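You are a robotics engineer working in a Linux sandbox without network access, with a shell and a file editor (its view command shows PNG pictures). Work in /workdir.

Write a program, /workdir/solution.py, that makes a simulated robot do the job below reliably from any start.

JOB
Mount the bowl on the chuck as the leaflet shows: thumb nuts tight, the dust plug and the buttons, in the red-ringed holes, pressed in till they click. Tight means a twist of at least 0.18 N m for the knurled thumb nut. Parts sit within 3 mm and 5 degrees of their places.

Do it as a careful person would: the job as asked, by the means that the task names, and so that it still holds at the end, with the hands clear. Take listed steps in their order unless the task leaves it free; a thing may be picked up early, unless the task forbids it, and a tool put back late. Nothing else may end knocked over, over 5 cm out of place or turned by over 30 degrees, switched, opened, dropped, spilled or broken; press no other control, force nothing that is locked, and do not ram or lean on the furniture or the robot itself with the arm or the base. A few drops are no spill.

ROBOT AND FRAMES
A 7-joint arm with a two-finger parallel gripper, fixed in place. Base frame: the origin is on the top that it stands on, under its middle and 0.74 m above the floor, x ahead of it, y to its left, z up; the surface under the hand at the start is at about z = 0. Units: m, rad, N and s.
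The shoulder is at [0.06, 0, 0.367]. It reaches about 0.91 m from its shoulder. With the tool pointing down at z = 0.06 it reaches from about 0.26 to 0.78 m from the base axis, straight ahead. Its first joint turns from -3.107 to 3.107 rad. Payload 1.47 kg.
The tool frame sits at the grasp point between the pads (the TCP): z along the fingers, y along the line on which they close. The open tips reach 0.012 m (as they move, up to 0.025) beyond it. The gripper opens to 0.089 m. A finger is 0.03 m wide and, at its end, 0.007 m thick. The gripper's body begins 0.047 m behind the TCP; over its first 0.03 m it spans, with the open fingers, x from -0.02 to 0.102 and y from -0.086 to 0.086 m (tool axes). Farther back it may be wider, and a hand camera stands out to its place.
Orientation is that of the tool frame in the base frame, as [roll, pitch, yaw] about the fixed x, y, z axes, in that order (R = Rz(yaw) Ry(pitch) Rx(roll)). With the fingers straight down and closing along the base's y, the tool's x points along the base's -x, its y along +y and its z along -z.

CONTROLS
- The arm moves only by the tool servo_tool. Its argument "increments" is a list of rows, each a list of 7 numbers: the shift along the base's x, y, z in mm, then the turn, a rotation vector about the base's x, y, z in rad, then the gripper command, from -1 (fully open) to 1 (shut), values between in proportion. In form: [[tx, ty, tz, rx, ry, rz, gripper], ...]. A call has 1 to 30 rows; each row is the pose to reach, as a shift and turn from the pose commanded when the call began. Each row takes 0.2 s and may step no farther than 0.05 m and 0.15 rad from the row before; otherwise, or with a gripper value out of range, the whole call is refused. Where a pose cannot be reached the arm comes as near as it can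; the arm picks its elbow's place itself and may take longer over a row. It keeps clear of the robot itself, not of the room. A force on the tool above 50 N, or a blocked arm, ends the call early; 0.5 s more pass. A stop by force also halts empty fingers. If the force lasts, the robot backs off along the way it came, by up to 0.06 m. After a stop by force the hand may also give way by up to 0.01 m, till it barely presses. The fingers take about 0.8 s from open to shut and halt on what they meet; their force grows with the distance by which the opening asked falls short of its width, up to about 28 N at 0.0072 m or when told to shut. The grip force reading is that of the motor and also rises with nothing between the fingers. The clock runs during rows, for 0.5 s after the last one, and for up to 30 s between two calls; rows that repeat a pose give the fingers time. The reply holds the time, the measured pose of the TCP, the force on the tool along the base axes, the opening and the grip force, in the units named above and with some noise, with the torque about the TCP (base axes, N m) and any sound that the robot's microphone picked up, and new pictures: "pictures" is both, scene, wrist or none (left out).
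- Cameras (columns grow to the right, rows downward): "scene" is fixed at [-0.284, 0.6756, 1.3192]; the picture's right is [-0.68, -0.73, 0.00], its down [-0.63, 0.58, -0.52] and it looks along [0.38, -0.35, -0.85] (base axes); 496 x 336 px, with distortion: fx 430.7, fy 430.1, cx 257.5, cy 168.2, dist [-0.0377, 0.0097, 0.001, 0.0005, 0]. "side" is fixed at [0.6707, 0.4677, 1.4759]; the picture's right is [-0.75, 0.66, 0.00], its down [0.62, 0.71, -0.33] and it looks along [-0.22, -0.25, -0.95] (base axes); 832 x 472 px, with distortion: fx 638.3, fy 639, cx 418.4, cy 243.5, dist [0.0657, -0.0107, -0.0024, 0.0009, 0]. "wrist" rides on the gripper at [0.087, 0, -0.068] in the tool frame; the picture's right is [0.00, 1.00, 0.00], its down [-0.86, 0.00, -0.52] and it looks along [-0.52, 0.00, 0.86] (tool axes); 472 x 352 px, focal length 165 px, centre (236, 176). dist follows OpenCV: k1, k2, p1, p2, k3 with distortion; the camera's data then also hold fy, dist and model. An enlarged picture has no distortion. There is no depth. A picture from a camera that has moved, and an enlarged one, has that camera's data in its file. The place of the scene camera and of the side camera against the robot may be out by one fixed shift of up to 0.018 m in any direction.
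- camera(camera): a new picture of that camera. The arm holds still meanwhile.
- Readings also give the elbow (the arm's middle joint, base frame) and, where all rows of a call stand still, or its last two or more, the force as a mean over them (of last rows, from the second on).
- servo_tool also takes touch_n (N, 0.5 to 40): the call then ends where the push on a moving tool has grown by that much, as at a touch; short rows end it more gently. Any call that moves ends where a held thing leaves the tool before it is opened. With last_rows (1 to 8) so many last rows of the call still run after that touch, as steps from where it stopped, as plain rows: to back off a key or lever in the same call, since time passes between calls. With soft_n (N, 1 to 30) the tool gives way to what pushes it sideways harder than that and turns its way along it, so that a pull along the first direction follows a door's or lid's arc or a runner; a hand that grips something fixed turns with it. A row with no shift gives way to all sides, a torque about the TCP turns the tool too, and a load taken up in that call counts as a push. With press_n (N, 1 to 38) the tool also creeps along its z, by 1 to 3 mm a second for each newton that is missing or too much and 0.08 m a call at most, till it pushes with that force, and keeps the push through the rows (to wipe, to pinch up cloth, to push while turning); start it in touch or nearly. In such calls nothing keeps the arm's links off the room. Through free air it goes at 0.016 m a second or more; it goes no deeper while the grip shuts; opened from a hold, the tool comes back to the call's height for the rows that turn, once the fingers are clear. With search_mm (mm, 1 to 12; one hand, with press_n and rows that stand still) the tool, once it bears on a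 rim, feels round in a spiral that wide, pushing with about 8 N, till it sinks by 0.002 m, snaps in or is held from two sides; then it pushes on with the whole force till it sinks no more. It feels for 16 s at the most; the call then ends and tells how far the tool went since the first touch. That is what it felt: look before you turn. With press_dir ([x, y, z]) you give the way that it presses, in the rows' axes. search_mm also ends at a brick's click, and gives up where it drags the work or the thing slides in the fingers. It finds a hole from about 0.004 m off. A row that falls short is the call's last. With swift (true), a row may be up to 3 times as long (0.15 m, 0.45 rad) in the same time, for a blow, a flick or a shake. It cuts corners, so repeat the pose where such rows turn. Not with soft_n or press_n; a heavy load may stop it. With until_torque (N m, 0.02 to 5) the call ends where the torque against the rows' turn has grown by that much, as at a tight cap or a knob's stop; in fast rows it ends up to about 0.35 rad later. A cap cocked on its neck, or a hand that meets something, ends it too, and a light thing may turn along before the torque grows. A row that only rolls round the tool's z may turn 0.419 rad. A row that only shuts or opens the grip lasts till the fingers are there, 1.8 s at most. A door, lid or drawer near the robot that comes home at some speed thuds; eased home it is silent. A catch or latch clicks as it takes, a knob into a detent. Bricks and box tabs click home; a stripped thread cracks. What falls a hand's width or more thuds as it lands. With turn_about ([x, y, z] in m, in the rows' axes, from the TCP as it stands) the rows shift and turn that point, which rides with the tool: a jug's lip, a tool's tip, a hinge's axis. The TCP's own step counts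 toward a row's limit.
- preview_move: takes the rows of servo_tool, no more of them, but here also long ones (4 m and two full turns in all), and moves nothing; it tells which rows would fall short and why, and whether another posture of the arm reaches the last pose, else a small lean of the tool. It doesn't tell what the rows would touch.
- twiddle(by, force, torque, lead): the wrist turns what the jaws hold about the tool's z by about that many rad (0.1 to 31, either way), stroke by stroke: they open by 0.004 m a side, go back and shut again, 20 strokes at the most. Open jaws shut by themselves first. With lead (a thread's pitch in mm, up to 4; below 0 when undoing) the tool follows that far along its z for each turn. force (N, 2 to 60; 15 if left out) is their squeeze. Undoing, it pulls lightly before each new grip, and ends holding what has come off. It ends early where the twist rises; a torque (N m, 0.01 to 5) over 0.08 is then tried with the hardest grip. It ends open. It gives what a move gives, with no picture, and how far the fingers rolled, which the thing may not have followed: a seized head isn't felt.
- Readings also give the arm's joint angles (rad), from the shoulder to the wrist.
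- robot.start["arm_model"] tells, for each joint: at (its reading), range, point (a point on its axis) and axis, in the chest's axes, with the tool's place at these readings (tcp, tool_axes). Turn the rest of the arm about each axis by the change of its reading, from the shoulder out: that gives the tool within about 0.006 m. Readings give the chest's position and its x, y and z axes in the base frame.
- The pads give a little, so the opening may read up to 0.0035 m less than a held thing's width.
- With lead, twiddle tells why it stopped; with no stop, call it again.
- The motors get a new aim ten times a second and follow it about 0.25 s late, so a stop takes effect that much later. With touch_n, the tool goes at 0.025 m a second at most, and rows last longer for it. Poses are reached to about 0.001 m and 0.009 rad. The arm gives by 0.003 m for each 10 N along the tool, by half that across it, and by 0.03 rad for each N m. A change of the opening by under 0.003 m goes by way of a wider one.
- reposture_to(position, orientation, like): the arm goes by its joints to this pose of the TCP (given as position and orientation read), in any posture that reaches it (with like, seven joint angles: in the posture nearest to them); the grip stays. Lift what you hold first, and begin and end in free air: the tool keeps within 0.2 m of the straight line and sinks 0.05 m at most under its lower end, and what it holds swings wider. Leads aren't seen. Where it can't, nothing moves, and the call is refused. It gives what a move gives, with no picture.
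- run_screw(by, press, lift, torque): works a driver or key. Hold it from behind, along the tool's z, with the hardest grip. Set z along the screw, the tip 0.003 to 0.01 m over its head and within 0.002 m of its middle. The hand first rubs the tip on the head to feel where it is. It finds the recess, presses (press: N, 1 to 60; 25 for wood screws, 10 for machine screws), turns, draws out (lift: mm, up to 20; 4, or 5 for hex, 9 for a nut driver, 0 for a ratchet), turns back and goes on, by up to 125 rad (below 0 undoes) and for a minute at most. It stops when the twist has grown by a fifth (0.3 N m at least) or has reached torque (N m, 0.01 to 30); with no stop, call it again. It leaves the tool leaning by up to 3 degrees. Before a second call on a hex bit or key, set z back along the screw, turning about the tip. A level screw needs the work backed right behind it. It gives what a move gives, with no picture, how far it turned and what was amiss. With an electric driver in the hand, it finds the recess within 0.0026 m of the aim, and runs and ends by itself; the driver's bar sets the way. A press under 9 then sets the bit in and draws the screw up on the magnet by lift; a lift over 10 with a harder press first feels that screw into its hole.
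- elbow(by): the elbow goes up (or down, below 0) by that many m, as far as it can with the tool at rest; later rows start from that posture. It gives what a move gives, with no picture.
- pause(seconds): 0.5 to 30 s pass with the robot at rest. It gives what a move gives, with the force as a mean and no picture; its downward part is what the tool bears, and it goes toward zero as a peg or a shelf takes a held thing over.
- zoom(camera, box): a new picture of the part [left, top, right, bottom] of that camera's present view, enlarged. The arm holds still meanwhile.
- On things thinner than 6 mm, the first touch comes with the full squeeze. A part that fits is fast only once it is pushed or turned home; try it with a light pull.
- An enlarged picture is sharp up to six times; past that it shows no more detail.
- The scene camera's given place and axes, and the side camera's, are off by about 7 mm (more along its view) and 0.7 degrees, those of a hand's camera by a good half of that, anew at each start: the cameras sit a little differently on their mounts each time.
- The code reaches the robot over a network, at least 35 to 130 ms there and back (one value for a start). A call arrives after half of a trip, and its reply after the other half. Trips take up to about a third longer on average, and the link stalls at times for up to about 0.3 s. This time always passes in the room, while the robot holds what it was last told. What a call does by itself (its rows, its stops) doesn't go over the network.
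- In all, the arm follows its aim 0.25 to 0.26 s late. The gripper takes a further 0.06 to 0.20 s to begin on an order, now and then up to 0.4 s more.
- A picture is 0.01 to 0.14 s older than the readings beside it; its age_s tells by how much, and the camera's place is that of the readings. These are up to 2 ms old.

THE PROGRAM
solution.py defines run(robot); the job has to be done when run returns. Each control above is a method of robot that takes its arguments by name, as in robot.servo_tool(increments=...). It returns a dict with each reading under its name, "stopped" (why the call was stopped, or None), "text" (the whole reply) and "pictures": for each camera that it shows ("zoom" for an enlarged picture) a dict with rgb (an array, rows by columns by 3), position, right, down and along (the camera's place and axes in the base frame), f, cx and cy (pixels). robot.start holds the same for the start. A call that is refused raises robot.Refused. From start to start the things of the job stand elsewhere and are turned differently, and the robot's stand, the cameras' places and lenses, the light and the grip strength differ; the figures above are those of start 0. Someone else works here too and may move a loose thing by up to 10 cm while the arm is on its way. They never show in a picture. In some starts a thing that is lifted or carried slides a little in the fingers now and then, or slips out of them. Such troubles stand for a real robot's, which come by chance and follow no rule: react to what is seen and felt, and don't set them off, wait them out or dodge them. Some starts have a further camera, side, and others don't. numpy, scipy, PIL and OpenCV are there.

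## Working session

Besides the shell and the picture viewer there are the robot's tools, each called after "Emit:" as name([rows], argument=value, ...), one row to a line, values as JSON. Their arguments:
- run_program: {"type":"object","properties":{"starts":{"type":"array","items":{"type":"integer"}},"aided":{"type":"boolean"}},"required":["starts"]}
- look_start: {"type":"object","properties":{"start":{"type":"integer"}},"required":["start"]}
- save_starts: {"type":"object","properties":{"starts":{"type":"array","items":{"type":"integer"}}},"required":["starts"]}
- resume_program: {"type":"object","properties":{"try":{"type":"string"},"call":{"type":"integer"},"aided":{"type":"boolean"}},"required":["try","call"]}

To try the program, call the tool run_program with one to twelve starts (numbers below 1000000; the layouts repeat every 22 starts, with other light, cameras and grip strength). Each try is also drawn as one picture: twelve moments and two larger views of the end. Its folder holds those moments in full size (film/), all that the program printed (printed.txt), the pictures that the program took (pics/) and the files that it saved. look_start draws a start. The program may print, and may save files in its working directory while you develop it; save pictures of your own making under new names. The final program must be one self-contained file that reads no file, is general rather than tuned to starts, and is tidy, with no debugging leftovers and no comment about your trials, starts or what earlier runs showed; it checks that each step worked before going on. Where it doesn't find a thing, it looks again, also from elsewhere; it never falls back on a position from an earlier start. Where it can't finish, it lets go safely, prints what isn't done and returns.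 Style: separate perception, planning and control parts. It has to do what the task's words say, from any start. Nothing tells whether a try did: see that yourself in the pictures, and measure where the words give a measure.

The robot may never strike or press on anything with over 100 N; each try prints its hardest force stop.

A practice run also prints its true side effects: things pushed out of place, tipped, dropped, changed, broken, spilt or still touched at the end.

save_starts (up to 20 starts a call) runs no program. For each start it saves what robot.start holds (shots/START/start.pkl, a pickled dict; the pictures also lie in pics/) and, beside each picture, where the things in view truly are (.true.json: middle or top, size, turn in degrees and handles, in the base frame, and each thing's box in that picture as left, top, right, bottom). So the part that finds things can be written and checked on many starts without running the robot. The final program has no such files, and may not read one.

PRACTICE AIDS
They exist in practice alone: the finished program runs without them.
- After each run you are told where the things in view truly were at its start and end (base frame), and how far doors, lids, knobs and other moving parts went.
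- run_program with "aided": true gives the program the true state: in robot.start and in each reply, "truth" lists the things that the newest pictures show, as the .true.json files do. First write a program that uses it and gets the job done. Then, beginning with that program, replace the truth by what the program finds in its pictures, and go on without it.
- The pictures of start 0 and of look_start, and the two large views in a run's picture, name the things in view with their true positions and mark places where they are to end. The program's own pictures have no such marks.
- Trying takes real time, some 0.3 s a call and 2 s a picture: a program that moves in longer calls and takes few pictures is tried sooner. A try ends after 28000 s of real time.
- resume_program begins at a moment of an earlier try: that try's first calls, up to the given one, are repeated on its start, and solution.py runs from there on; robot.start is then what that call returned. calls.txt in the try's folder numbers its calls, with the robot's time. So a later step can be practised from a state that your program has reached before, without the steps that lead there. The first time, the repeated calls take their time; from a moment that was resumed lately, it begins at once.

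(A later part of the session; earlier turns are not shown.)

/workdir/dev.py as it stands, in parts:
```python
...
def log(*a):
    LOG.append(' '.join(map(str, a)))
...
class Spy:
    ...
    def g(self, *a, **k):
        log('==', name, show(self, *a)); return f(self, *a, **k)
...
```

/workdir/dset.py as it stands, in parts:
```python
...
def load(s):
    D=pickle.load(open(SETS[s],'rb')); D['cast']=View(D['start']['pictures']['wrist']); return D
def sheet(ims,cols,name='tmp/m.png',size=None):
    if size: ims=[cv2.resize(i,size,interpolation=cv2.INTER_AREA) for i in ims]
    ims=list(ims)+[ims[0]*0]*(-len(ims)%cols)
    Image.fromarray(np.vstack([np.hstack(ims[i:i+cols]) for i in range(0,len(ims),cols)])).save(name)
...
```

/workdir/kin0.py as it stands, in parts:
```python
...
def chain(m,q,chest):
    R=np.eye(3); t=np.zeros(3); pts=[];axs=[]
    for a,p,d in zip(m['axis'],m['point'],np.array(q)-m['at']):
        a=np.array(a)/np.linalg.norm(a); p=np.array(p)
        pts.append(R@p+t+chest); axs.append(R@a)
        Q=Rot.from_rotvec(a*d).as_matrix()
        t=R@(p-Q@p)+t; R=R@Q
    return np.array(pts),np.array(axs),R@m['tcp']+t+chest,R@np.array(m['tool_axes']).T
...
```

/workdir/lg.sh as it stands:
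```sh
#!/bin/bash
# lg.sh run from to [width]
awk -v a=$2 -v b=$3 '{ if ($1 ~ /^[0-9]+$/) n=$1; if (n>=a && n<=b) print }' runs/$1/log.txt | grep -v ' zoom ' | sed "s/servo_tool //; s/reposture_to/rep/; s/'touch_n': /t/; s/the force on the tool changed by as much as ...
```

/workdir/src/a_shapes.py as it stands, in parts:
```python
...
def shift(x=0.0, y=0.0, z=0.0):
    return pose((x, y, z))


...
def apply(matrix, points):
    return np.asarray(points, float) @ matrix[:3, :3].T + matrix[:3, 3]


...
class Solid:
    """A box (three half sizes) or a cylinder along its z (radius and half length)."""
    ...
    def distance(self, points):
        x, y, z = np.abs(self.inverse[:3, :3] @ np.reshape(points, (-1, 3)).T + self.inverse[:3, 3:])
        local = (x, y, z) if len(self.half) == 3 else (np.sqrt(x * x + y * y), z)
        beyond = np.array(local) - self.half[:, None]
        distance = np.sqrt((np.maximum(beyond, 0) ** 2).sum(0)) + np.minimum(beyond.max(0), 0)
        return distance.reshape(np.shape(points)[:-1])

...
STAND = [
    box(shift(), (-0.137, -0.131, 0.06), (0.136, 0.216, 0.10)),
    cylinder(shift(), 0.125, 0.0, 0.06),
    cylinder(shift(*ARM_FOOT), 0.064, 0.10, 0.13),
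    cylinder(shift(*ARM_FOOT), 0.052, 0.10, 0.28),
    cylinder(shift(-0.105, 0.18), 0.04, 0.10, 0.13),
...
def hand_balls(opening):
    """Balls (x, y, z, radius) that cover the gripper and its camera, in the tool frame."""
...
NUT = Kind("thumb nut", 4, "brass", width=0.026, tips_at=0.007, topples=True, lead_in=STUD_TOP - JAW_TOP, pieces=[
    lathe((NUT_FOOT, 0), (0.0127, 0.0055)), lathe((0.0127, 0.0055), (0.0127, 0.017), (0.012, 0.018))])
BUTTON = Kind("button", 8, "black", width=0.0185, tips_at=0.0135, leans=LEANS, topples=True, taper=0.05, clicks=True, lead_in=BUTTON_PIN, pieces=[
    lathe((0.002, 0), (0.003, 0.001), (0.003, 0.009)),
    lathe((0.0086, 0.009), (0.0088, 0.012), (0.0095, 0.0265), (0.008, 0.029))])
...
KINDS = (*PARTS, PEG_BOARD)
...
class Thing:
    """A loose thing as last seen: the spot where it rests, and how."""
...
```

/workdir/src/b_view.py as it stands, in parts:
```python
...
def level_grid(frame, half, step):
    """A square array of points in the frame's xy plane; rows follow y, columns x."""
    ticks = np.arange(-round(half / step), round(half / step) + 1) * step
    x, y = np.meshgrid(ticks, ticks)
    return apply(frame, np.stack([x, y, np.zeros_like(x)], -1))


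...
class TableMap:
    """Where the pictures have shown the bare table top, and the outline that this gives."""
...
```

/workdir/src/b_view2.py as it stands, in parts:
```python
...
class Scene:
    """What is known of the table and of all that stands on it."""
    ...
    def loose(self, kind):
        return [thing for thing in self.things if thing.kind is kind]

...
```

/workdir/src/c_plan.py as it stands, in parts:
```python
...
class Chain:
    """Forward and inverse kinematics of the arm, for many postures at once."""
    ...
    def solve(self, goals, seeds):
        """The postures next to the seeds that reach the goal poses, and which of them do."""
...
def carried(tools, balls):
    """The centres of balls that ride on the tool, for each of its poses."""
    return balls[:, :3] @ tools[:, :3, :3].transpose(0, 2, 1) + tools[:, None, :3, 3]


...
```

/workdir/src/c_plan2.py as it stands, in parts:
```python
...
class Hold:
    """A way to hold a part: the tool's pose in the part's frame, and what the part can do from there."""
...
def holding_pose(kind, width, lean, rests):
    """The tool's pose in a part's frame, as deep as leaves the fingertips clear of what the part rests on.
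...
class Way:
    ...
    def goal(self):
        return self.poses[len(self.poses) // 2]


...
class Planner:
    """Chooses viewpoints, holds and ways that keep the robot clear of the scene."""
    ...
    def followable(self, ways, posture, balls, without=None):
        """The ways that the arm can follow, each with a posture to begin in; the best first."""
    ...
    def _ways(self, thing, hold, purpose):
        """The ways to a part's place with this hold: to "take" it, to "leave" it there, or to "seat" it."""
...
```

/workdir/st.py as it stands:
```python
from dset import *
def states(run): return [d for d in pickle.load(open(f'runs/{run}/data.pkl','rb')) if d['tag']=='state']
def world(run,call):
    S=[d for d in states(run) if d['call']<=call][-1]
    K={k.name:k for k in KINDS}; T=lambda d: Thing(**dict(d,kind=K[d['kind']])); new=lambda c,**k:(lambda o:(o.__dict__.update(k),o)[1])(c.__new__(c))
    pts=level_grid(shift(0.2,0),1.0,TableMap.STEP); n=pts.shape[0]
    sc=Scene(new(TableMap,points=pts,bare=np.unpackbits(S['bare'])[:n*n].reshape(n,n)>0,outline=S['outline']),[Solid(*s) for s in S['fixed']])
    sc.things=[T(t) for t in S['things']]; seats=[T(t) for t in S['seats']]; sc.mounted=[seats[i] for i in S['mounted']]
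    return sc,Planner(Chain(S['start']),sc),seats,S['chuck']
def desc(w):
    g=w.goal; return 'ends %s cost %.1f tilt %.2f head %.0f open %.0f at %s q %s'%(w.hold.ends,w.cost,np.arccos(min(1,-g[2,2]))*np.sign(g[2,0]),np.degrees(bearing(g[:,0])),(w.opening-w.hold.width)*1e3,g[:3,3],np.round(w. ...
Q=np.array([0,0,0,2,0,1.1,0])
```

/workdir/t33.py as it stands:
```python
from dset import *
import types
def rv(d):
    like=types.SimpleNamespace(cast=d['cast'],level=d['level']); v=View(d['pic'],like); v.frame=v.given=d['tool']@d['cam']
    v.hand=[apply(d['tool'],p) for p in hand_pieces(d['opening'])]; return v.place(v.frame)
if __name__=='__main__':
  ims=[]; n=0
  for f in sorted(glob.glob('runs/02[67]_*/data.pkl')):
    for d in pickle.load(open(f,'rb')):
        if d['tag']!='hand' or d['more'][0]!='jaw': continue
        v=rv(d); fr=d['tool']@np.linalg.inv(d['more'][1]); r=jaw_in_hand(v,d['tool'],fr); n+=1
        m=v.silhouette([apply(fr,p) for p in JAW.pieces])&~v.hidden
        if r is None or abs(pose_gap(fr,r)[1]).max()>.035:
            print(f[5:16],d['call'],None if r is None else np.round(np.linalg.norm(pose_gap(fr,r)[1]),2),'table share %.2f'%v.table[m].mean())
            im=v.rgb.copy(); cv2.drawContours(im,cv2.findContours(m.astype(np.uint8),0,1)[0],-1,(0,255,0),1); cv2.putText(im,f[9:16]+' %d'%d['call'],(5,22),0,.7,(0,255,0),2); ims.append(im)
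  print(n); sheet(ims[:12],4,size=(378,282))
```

```bash
cd /workdir && cat > t39.py <<'EOF'
from st import *
from t28 import report
for run,call,kind in (('032_start0',2000,BUTTON),('032_start6',2000,NUT)):
    sc,pl,seats,C=world(run,call); th=sc.loose(kind)[0]; M=sc.mounted
    for sc.mounted in (M,[]):
      print(run,len(sc.mounted))
      for tilt in (-.8,-.7,-.6,-.5,-.4,-.3,0.25,.5,.7,.8,.9,1.05,1.15):
        for off in (0,.005,-.005):
            h=Hold(kind,shift(off)@holding_pose(kind,kind.width,tilt,[0]),kind.width,0,'upright')
            W=pl._ways(th,h,'take'); ws=pl.followable(W,Q,hand_balls(kind.width+.016),th)
            if ws:
                w=ws[0]; q,_=pl.chain.solve(w.goal,w.posture[None]); b=hand_balls(w.opening); c=carried(w.goal[None],b)[0]
                print('  ',tilt,off,len(W),desc(w)[13:],'stand',[round(1e3*(s.distance(c)-b[:,3]).min()) for s in STAND[:4]])
            elif off==0: print('  ',tilt,off,len(W))
EOF
python t39.py 2>&1 | tail -n +2
```

```text
032_start0 16
   -0.8 0 0
   -0.7 0 0
   -0.6 0 0
   -0.5 0 0
   -0.5 0.005 1 cost 4.7 tilt -0.50 head -15 open 7 at [ 0.1517 -0.0529  0.0427] q [-0.4 -0.3  0.   3.  -0.1  0.9 -0.1] stand [2, 10, 32, 41]
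   -0.4 0 0
   -0.3 0 0
   0.25 0 0
   0.5 0 0
   0.7 0 0
   0.8 0 0
   0.9 0 0
   1.05 0 0
   1.15 0 0
032_start0 0
   -0.8 0 0
   -0.7 0 1 cost 3.3 tilt -0.70 head -15 open 16 at [ 0.1494 -0.0522  0.0424] q [-0.4 -0.   0.   2.8 -0.1  1.  -0. ] stand [3, 6, 48, 59]
   -0.7 0.005 2 cost 2.4 tilt -0.70 head -15 open 16 at [ 0.1542 -0.0535  0.0424] q [-0.4 -0.   0.   2.8 -0.1  1.  -0. ] stand [7, 11, 53, 63]
   -0.6 0 0
   -0.6 0.005 1 cost 3.3 tilt -0.60 head -15 open 16 at [ 0.1524 -0.053   0.0427] q [-0.4 -0.1  0.   2.8 -0.1  1.  -0. ] stand [4, 10, 42, 52]
   -0.5 0 0
   -0.5 0.005 1 cost 4.7 tilt -0.50 head -15 open 7 at [ 0.1517 -0.0529  0.0427] q [-0.4 -0.3  0.   3.  -0.1  0.9 -0.1] stand [2, 10, 32, 41]
   -0.4 0 1 cost 6.5 tilt -0.40 head 0 open 7 at [ 0.1464 -0.051   0.0425] q [-1.2  0.4  1.1  2.7  2.6 -0.7 -2.7] stand [2, 2, 15, 24]
   -0.4 0.005 1 cost 4.6 tilt -0.40 head 0 open 16 at [ 0.1514 -0.051   0.0425] q [-1.1  0.4  1.1  2.7  2.6 -0.7 -2.7] stand [7, 6, 19, 28]
   -0.3 0 0
   -0.3 0.005 1 cost 5.6 tilt -0.30 head 0 open 16 at [ 0.1509 -0.051   0.0419] q [-1.3  0.3  1.2  2.8  2.7 -0.6 -2.8] stand [5, 7, 10, 19]
   0.25 0 0
   0.5 0 0
   0.7 0 1 cost 5.9 tilt 0.70 head 165 open 16 at [ 0.1494 -0.0522  0.0424] q [-1.8 -0.6  1.6  2.8  0.5  1.2  2.6] stand [3, 6, 11, 15]
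   0.7 -0.005 5 cost 4.7 tilt 0.70 head 165 open 16 at [ 0.1542 -0.0535  0.0424] q [ 1.3  0.8 -1.5  2.8  0.7  1.3  2.4] stand [7, 11, 16, 20]
   0.8 0 2 cost 4.8 tilt 0.80 head 165 open 16 at [ 0.1511 -0.0527  0.0417] q [-0.8  0.7  0.6  2.3  2.8 -1.1  0.4] stand [6, 7, 22, 29]
   0.8 0.005 1 cost 6.4 tilt 0.80 head 165 open 7 at [ 0.1463 -0.0514  0.0417] q [-0.8  0.7  0.6  2.3  2.7 -1.   0.4] stand [2, 1, 17, 24]
   0.8 -0.005 5 cost 3.6 tilt 0.80 head 165 open 16 at [ 0.1559 -0.054   0.0417] q [ 0.8  0.2 -1.1  2.7  0.1  1.1  2.9] stand [7, 12, 27, 34]
   0.9 0 3 cost 3.3 tilt 0.90 head 165 open 16 at [ 0.1528 -0.0531  0.0409] q [ 0.7  0.4 -1.   2.6  0.2  1.2  2.8] stand [7, 8, 33, 43]
   0.9 0.005 1 cost 4.3 tilt 0.90 head 165 open 16 at [ 0.1479 -0.0518  0.0409] q [ 0.8  0.4 -1.   2.7  0.2  1.2  2.8] stand [5, 3, 28, 38]
   0.9 -0.005 3 cost 2.6 tilt 0.90 head 165 open 16 at [ 0.1576 -0.0544  0.0409] q [ 0.7  0.4 -1.   2.6  0.2  1.2  2.8] stand [9, 13, 38, 48]
   1.05 0 2 cost 3.2 tilt 1.05 head 165 open 16 at [ 0.1551 -0.0538  0.039 ] q [ 0.6  0.6 -0.9  2.5  0.3  1.4  2.7] stand [9, 10, 49, 61]
   1.05 0.005 2 cost 4.1 tilt 1.05 head 150 open 16 at [ 0.1497 -0.0539  0.039 ] q [ 0.5  0.6 -0.9  2.5  0.4  1.4  2.7] stand [2, 3, 47, 59]
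   1.05 -0.005 2 cost 2.6 tilt 1.05 head 150 open 16 at [ 0.1584 -0.0589  0.039 ] q [ 0.5  0.6 -0.9  2.5  0.4  1.4  2.7] stand [7, 13, 57, 69]
   1.15 0 1 cost 4.3 tilt 1.15 head 150 open 16 at [ 0.1553 -0.0571  0.0374] q [ 0.4  0.7 -0.9  2.4  0.4  1.5  2.7] stand [8, 10, 62, 67]
   1.15 0.005 1 cost 4.2 tilt 1.15 head 150 open 16 at [ 0.151  -0.0546  0.0374] q [ 0.4  0.7 -0.9  2.4  0.4  1.5  2.7] stand [6, 5, 58, 65]
   1.15 -0.005 1 cost 4.3 tilt 1.15 head 150 open 16 at [ 0.1597 -0.0596  0.0374] q [ 0.4  0.8 -0.9  2.4  0.4  1.5  2.7] stand [9, 15, 64, 70]
032_start6 8
   -0.8 0 0
   -0.7 0 0
   -0.6 0 0
   -0.5 0 0
   -0.4 0 0
   -0.3 0 0
   0.25 0 0
   0.5 0 0
   0.7 0 0
   0.8 0 0
   0.9 0 0
   1.05 0 0
   1.15 0 0
032_start6 0
   -0.8 0 0
   -0.7 0 0
   -0.7 0.005 1 cost 3.3 tilt -0.70 head -15 open 16 at [0.1596 0.0299 0.0357] q [-0.  -0.1 -0.   2.9  0.2  1.   0.1] stand [13, 2, 40, 52]
   -0.6 0 0
   -0.6 0.005 1 cost 3.8 tilt -0.60 head -15 open 16 at [0.1578 0.0304 0.0361] q [ 0.  -0.2 -0.   3.   0.2  1.   0.1] stand [9, 1, 32, 44]
   -0.5 0 0
   -0.5 0.005 1 cost 4.2 tilt -0.50 head -15 open 16 at [0.1571 0.0306 0.0361] q [ 0.  -0.3 -0.   3.1  0.2  0.9  0.1] stand [7, 2, 23, 34]
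   -0.4 0 0
   -0.4 0.005 1 cost 5.4 tilt -0.40 head -15 open 16 at [0.1566 0.0307 0.0358] q [ 0.8  0.4 -1.   2.7 -2.6 -0.7  2.7] stand [6, 2, 13, 24]
   -0.3 0 0
   -0.3 0.005 1 cost 6.8 tilt -0.30 head -15 open 16 at [0.1561 0.0309 0.0353] q [ 1.9 -0.6 -1.6  2.8  2.5 -0.7 -1.9] stand [1, 4, 4, 16]
   0.25 0 0
   0.5 0 0
   0.7 0 2
   0.7 -0.005 4 cost 3.3 tilt 0.70 head -165 open 16 at [0.1596 0.035  0.0357] q [-1.4  1.2  1.5  2.7 -0.9  1.6 -2.3] stand [13, 12, 13, 19]
   0.8 0 1 cost 5.7 tilt 0.80 head -150 open 16 at [0.1558 0.0358 0.0351] q [-1.2  1.1  1.4  2.7 -0.9  1.7 -2.3] stand [4, 2, 19, 27]
   0.8 0.005 1 cost 5.3 tilt 0.80 head -165 open 16 at [0.1516 0.0329 0.0351] q [-1.4  1.1  1.4  2.7 -0.9  1.6 -2.3] stand [8, 3, 15, 23]
   0.8 -0.005 2 cost 4.7 tilt 0.80 head -150 open 16 at [0.1602 0.0383 0.0351] q [-1.1  1.2  1.4  2.6 -0.9  1.7 -2.3] stand [8, 7, 23, 32]
   0.9 0 0
   0.9 -0.005 2 cost 3.9 tilt 0.90 head 165 open 16 at [0.163  0.029  0.0343] q [-1.3  0.4  1.1  2.7 -0.2  1.2 -2.8] stand [17, 4, 29, 40]
   1.05 0 0
   1.05 -0.005 2 cost 4.2 tilt 1.05 head 150 open 16 at [0.1637 0.0246 0.0324] q [-1.3  0.6  0.9  2.6 -0.2  1.3 -2.7] stand [15, 1, 38, 50]
   1.15 0 0
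```

```bash
cd /workdir && cat > t40.py <<'EOF'
import re,glob,numpy as np
tot=0;n=0
for f in sorted(glob.glob('runs/02[3-7]_*/log.txt')+glob.glob('runs/032*/log.txt')):
    L=open(f).read().split('\n'); C=None
    for l in L:
        m=re.match(r'== fit dust plug upright \[ ?([-\d.]+) +([-\d.]+)',l)
        if m: C=np.array([float(m[1]),float(m[2])])
    take=None;k=0;out=[]
    for l in L:
        m=re.match(r'== take (.*) (upright|lying|inverted) \[ ?([-\d.]+) +([-\d.]+)',l)
        if m: take=(m[1],np.array([float(m[3]),float(m[4])])); k+=1; t0=None
        m=re.match(r'(\d+) (\d+)s (\w+) .*-> \[([-\d.]+), ([-\d.]+), ([-\d.]+)\].* w ([\d.]+) g(\d+) ?(.*)',l)
        if m and take:
            if t0 is None and int(m[8])>15 and float(m[7])>5: t0=int(m[2])
            if 'left the tool' in m[9]:
                p=np.array([float(m[i]) for i in (4,5,6)])
                out.append('%s@%s %s z%.2f d%.2f c%.2f t%s'%(take[0][:6],m[1],m[3][:3],p[2],np.linalg.norm(p[:2]-take[1]),np.linalg.norm(p[:2]-C) if C is not None else -1,int(m[2])-(t0 or 0)))
    print(f[5:16],k,' | '.join(out))
EOF
python t40.py
```

```text
025_start2/ 32 jaw@201 ser z0.05 d0.03 c0.48 t2
025_start3/ 17 
025_start4/ 18 
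025_start5/ 31 
025_start7/ 22 button@456 ser z0.07 d0.00 c0.34 t3
025_start8/ 29 
026_start13 28 
026_start15 29 
026_start3/ 29 
026_start5/ 29 
026_start8/ 29 
026_start9/ 29 thumb @491 ser z0.07 d0.00 c-1.00 t3
027_start0/ 34 
027_start1/ 20 
027_start10 27 
027_start11 10 
027_start12 37 
027_start14 15 thumb @327 ser z0.07 d0.00 c0.51 t3 | thumb @344 ser z0.06 d0.01 c0.48 t2 | thumb @364 rep z0.18 d0.17 c0.47 t8 | thumb @382 rep z0.18 d0.42 c0.05 t7
027_start16 12 
027_start2/ 24 jaw@242 ser z0.13 d0.03 c0.48 t5 | button@621 rep z0.19 d0.42 c0.09 t7
027_start5/ 20 
027_start6/ 28 
027_start8/ 21 
032_start0/ 35 jaw@172 ser z0.06 d0.03 c0.44 t3 | jaw@193 ser z0.13 d0.03 c0.44 t6
032_start1/ 28 jaw@111 ser z0.04 d0.04 c0.23 t2 | jaw@132 ser z0.04 d0.04 c0.23 t1 | button@379 rep z0.18 d0.25 c0.09 t6 | button@402 ser z0.13 d0.01 c0.19 t6 | button@597 ser z0.13 d0.00 c0.25 t4
032_start11 21 thumb @60 rep z0.13 d0.00 c0.16 t5
032_start12 24 
032_start13 23 
032_start15 30 jaw@112 rep z0.17 d0.21 c0.01 t7 | thumb @504 ser z0.08 d0.00 c0.36 t3 | thumb @764 ser z0.10 d0.00 c0.23 t8
032_start16 21 
032_start3/ 17 
032_start6/ 28 
032_start9/ 24 thumb @444 rep z0.20 d0.28 c0.05 t7
```

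```bash
cd /workdir && for x in "032_start15 112" "032_start9 444" "032_start1 379"; do set -- $x; echo $x; ./lg.sh $1 $(($2-1)) $(($2+75)) 170 | grep -E "^$(($2-1)) |^$2 |way|!!|== |measured" | cut -c1-170 | head -14; done; cat devdrop2.py; cat t35.py | head -40
```

```text
032_start15 112
111 152s rep [ 0.63 -0.21  0.04  2.79 -0.06  0.76 -0.22] -> [0.2723,0.159,0.1599] F [0.2,0.6,-3.3] w 30.1 g28  
112 154s rep [-0.31 -0.3  -0.07  2.84  0.26  0.69  0.99] -> [0.335,-0.0211,0.1696] F [0.5,1.8,0.7] w 0.0 g20 the held thing left the tool; the commanded pose is now the m
!! setback: the jaw is not in the fingers jaw upright [0.2866 0.179 ]
   no way
== inspect jaw upright [0.4677 0.1588]
   measured upright 0.91 head -21 true tilt 0 err [-0.  0.  0.]
== take jaw upright [0.466 0.159]
   way: ends seated cost 0.3 tilt 0.00 open 16 goal [0.4403 0.1687 0.0268]
== fit jaw upright [ 0.3299 -0.0991]
   way: ends seated cost 0.8 tilt -0.00 open 16 goal [ 0.3299 -0.072   0.1145]
== mount jaw
== inspect jaw upright [0.2937 0.161 ]
   measured upright 0.90 head 48 true tilt 0 err [-1.1  0.3  0. ]
== take jaw upright [0.2949 0.1613]
032_start9 444
443 863s (6,[0.0,0.0,60.5],1.0) -> [0.5893,-0.2224,0.1317] F [-0.4,0.1,-1.0] w 26.3 g28  
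444 866s rep [-0.44 -0.39 -0.    2.81  0.    0.72 -0.97] -> [0.3289,-0.1255,0.2043] F [0.1,0.9,-0.3] w 0.0 g22 the held thing left the tool; the commanded pose is now the
!! setback: the thumb nut is not in the fingers thumb nut upright [ 0.5896 -0.2235]
== inspect thumb nut upright [ 0.5533 -0.1922]
!! setback: the thumb nut is not where it was thumb nut upright [ 0.5533 -0.1922]
== inspect thumb nut upright [ 0.5336 -0.1993]
   measured lying 0.88 head -12 true tilt 90 err [-0.1  0.  -0.3]
== take thumb nut lying [ 0.5373 -0.1999]
   way: ends upright cost 0.3 tilt -0.40 open 16 goal [ 0.5496 -0.2025  0.0313]
== put_down upright
   way: ends upright cost 0.6 tilt 1.17 open 16 goal [ 0.3921 -0.3165  0.0261]
== inspect thumb nut upright [ 0.4 -0.3]
   measured upright 0.89 head 0 true tilt 0 err [0.6 0.1 0. ]
== take thumb nut upright [ 0.4006 -0.2999]
032_start1 379
378 717s (6,[0.0,0.0,60.5],1.0) -> [0.5069,-0.2068,0.1385] F [0.0,-0.3,-0.2] w 19.0 g28  
== fit button upright [0.3648 0.0019]
379 719s rep [ 0.   -0.3   0.    2.81 -0.    0.63  2.36] -> [0.3642,0.0018,0.1837] F [-0.2,-0.3,-0.5] w 0.0 g21 the held thing left the tool; the commanded pose is now th
!! setback: the button is not in the fingers button upright [ 0.5069 -0.207 ]
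== inspect button upright [ 0.5102 -0.0417]
   measured lying 0.77 head 85 true tilt 87 err [-0.1 -0.  -0.1]
== take button lying [ 0.5123 -0.0384]
   way: ends upright cost 2.2 tilt 1.05 open 16 goal [ 0.5134 -0.0268  0.0275]
!! setback: the button is not in the fingers button lying [ 0.5123 -0.0384]
== inspect button upright [ 0.5147 -0.0062]
   measured lying 0.79 head -94 true tilt 87 err [ 0.4 -0.6 -0.1]
== take button lying [ 0.5151 -0.0082]
   way: ends lying cost 4.8 tilt -0.35 open 16 goal [ 0.5153 -0.0059  0.0305]
== put_down lying

DROPS = [[0.5019, 0.0157, 0.3492], [0.4127, -0.2095, 0.378], [0.4573, -0.0729, 0.3736], [0.4483, 0.1145, 0.2938], [0.455, 0.0847, 0.2988]]
def ring(job):
    views = []
    for angle in np.radians(np.arange(22.5, 360, 45)):
        point = apply(job.chuck, (*polar(0.085, angle), 0.035))
        if job.face(point, 0.2): views.append(job.eye.close_up(point, 0.11))
    views += job.views_of(apply(job.chuck, (0, 0, 0.125)), 0.14, None)
    DATA.append(dict(dump(job), tag='ring', recs=[v.rec for v in views]))
def drop(job, kind, rng):
    arm = job.arm
    for _ in range(6):
        L = [t for t in job.scene.loose(kind) if job.from_chuck(t) > .135]
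        if not L: return
        thing = min(L, key=lambda t: (t.failures, t.stance != 'upright', job.from_chuck(t)))
        try:
            job.inspect(thing); job.take(thing, job.seats_of(kind)[0])
            if job.hold.ends != 'seated': job.put_down(); continue
            seat = job.seats_of(kind)[rng.integers(kind.count)]
            off = polar(rng.uniform(0, .1), rng.uniform(0, 6.28))
            way = job.travel(job.planner.seat(Thing(kind, shift(*off, 0.03) @ seat.spot), [job.hold], arm.posture))
            if way is None: job.put_down(); continue
            a = arm.aim; arm.asked_opening = .05; arm.move(shift(*-off * rng.uniform(0, .8)) @ a, .02); job.hold = None
            r = arm.robot.pause(seconds=2); log('   dropped', kind.name, apply(np.linalg.inv(job.chuck), a[:3, 3]))
            return
        except Setback as e: job.recover(thing, e)
def main(job):
    if min(np.abs(job.arm.tool[:3, 3] - p).max() for p in DROPS) > .002: return job.run()
    job.chuck = job.learn_scene(); job.seats = seats_on(job.chuck); rng = np.random.default_rng(int(1e4 * abs(job.chuck[1, 3])))
    for seat in job.seats[:5]: job.mount(seat)
    job.find_red_holes(); job.mount(job.seats_of(NUT)[0])
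    for seat in job.seats_of(BUTTON)[:5:2]: job.mount(seat)
    ring(job)
    for kinds in ((NUT, BUTTON), (NUT, BUTTON, BUTTON), (NUT, BUTTON, BUTTON)):
        for kind in kinds: drop(job, kind, rng)
        ring(job)
from t33 import *
ims=[]
for r in ('032_start11','032_start12'):
    D=[d for d in pickle.load(open(f'runs/{r}/data.pkl','rb')) if d['tag']=='rings' and np.linalg.norm(d['more'][0][:2,3]-(.2057,.1634))<.01]
    for d in D[:2]:
        v=rv(d); im=np.clip(255*(v.rgb/255.)**.55,0,255).astype(np.uint8); im=cv2.resize(im,None,fx=1.6,fy=1.6,interpolation=cv2.INTER_CUBIC)
        for y in np.arange(.12,.2161,.004): cv2.circle(im,tuple((1.6*v.project((.136,y,.1))).astype(int).tolist()),1,(0,255,0),-1)
        for p in apply(d['more'][0],JAW.pieces[1][1::2]): cv2.circle(im,tuple((1.6*v.project(p)).astype(int).tolist()),2,(255,0,0),-1)
        cv2.putText(im,r+' %d'%d['call'],(5,22),0,.7,(0,255,0),2); ims.append(im)
sheet(ims,2)
```

```bash
cd /workdir && cat > t41.py <<'EOF'
from t33 import *
from st import *
def rings(run): return [d for d in pickle.load(open(f'runs/{run}/data.pkl','rb')) if d['tag']=='ring']
def world2(S):
    K={k.name:k for k in KINDS}; T=lambda d: Thing(**dict(d,kind=K[d['kind']])); new=lambda c,**k:(lambda o:(o.__dict__.update(k),o)[1])(c.__new__(c))
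    pts=level_grid(shift(0.2,0),1.0,TableMap.STEP); n=pts.shape[0]
    sc=Scene(new(TableMap,points=pts,bare=np.unpackbits(S['bare'])[:n*n].reshape(n,n)>0,outline=S['outline']),[Solid(*s) for s in S['fixed']])
    sc.things=[T(t) for t in S['things']]; seats=[T(t) for t in S['seats']]; sc.mounted=[seats[i] for i in S['mounted']]
    return sc,Planner(Chain(S['start']),sc),seats,S['chuck']
def true_strays(S):
    sc,pl,seats,C=world2(S); out={}
    for r in S['recs']:
        for t in r['truth'] or []:
            c=np.array(t['centre'])
            if np.linalg.norm(c[:2]-C[:2,3])<.14 and 'jaw' not in t['name'] and 'peg' not in t['name'] and min(np.linalg.norm(c-m.middle) for m in sc.mounted)>.005: out[tuple(np.round(c,2))]=t
    return list(out.values())
if __name__=='__main__':
  for run in ('032_start3','032_start9','032_start13','032_start15'):
    for i,S in enumerate(rings(run)):
        C=S['chuck']; print(run,i,len(S['recs']),[(t['name'].split()[-1],np.round(apply(np.linalg.inv(C),t['centre']),3).tolist(),t['tilt']) for t in true_strays(S)])
  S=rings(sys.argv[1])[int(sys.argv[2])]; sheet([r['pic']['rgb'] for r in S['recs']],4,size=(400,298))
EOF
python t41.py 032_start9 3
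```

```text
032_start3 0 11 []
032_start3 1 11 []
032_start3 2 11 []
032_start3 3 11 [('button', [-0.037, -0.052, 0.031], 180), ('button', [0.034, -0.029, 0.095], 0), ('nut', [0.039, 0.001, 0.125], 0)]
032_start9 0 11 []
032_start9 1 11 [('nut', [-0.032, 0.111, 0.107], 0)]
032_start9 2 11 [('nut', [-0.034, -0.071, 0.107], 0), ('nut', [-0.032, 0.111, 0.107], 0)]
032_start9 3 11 [('nut', [-0.05, -0.048, 0.085], 46), ('button', [0.019, 0.096, 0.113], 11), ('button', [0.125, -0.052, 0.015], 0), ('nut', [-0.034, -0.072, 0.107], 0), ('nut', [-0.032, 0.111, 0.107], 0)]
032_start13 0 11 []
032_start13 1 11 [('nut', [0.019, -0.066, 0.107], 0)]
032_start13 2 11 [('nut', [0.019, -0.066, 0.107], 0)]
032_start13 3 11 [('nut', [0.019, -0.066, 0.107], 0), ('nut', [-0.005, 0.097, 0.107], 0), ('button', [-0.066, 0.079, 0.031], 0)]
032_start15 0 11 [('button', [-0.04, 0.129, 0.015], 0)]
032_start15 1 11 [('button', [-0.04, 0.129, 0.015], 0), ('nut', [0.001, -0.028, 0.107], 180)]
032_start15 2 11 [('nut', [0.001, -0.086, 0.107], 180), ('button', [0.102, -0.006, 0.107], 87), ('button', [-0.04, 0.129, 0.015], 0), ('nut', [0.001, -0.027, 0.107], 180)]
032_start15 3 11 [('button', [-0.035, -0.071, 0.107], 87), ('nut', [0.001, -0.086, 0.107], 180), ('button', [0.102, -0.006, 0.107], 87), ('button', [-0.04, 0.129, 0.015], 0), ('nut', [0.001, -0.027, 0.107], 180)]
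```

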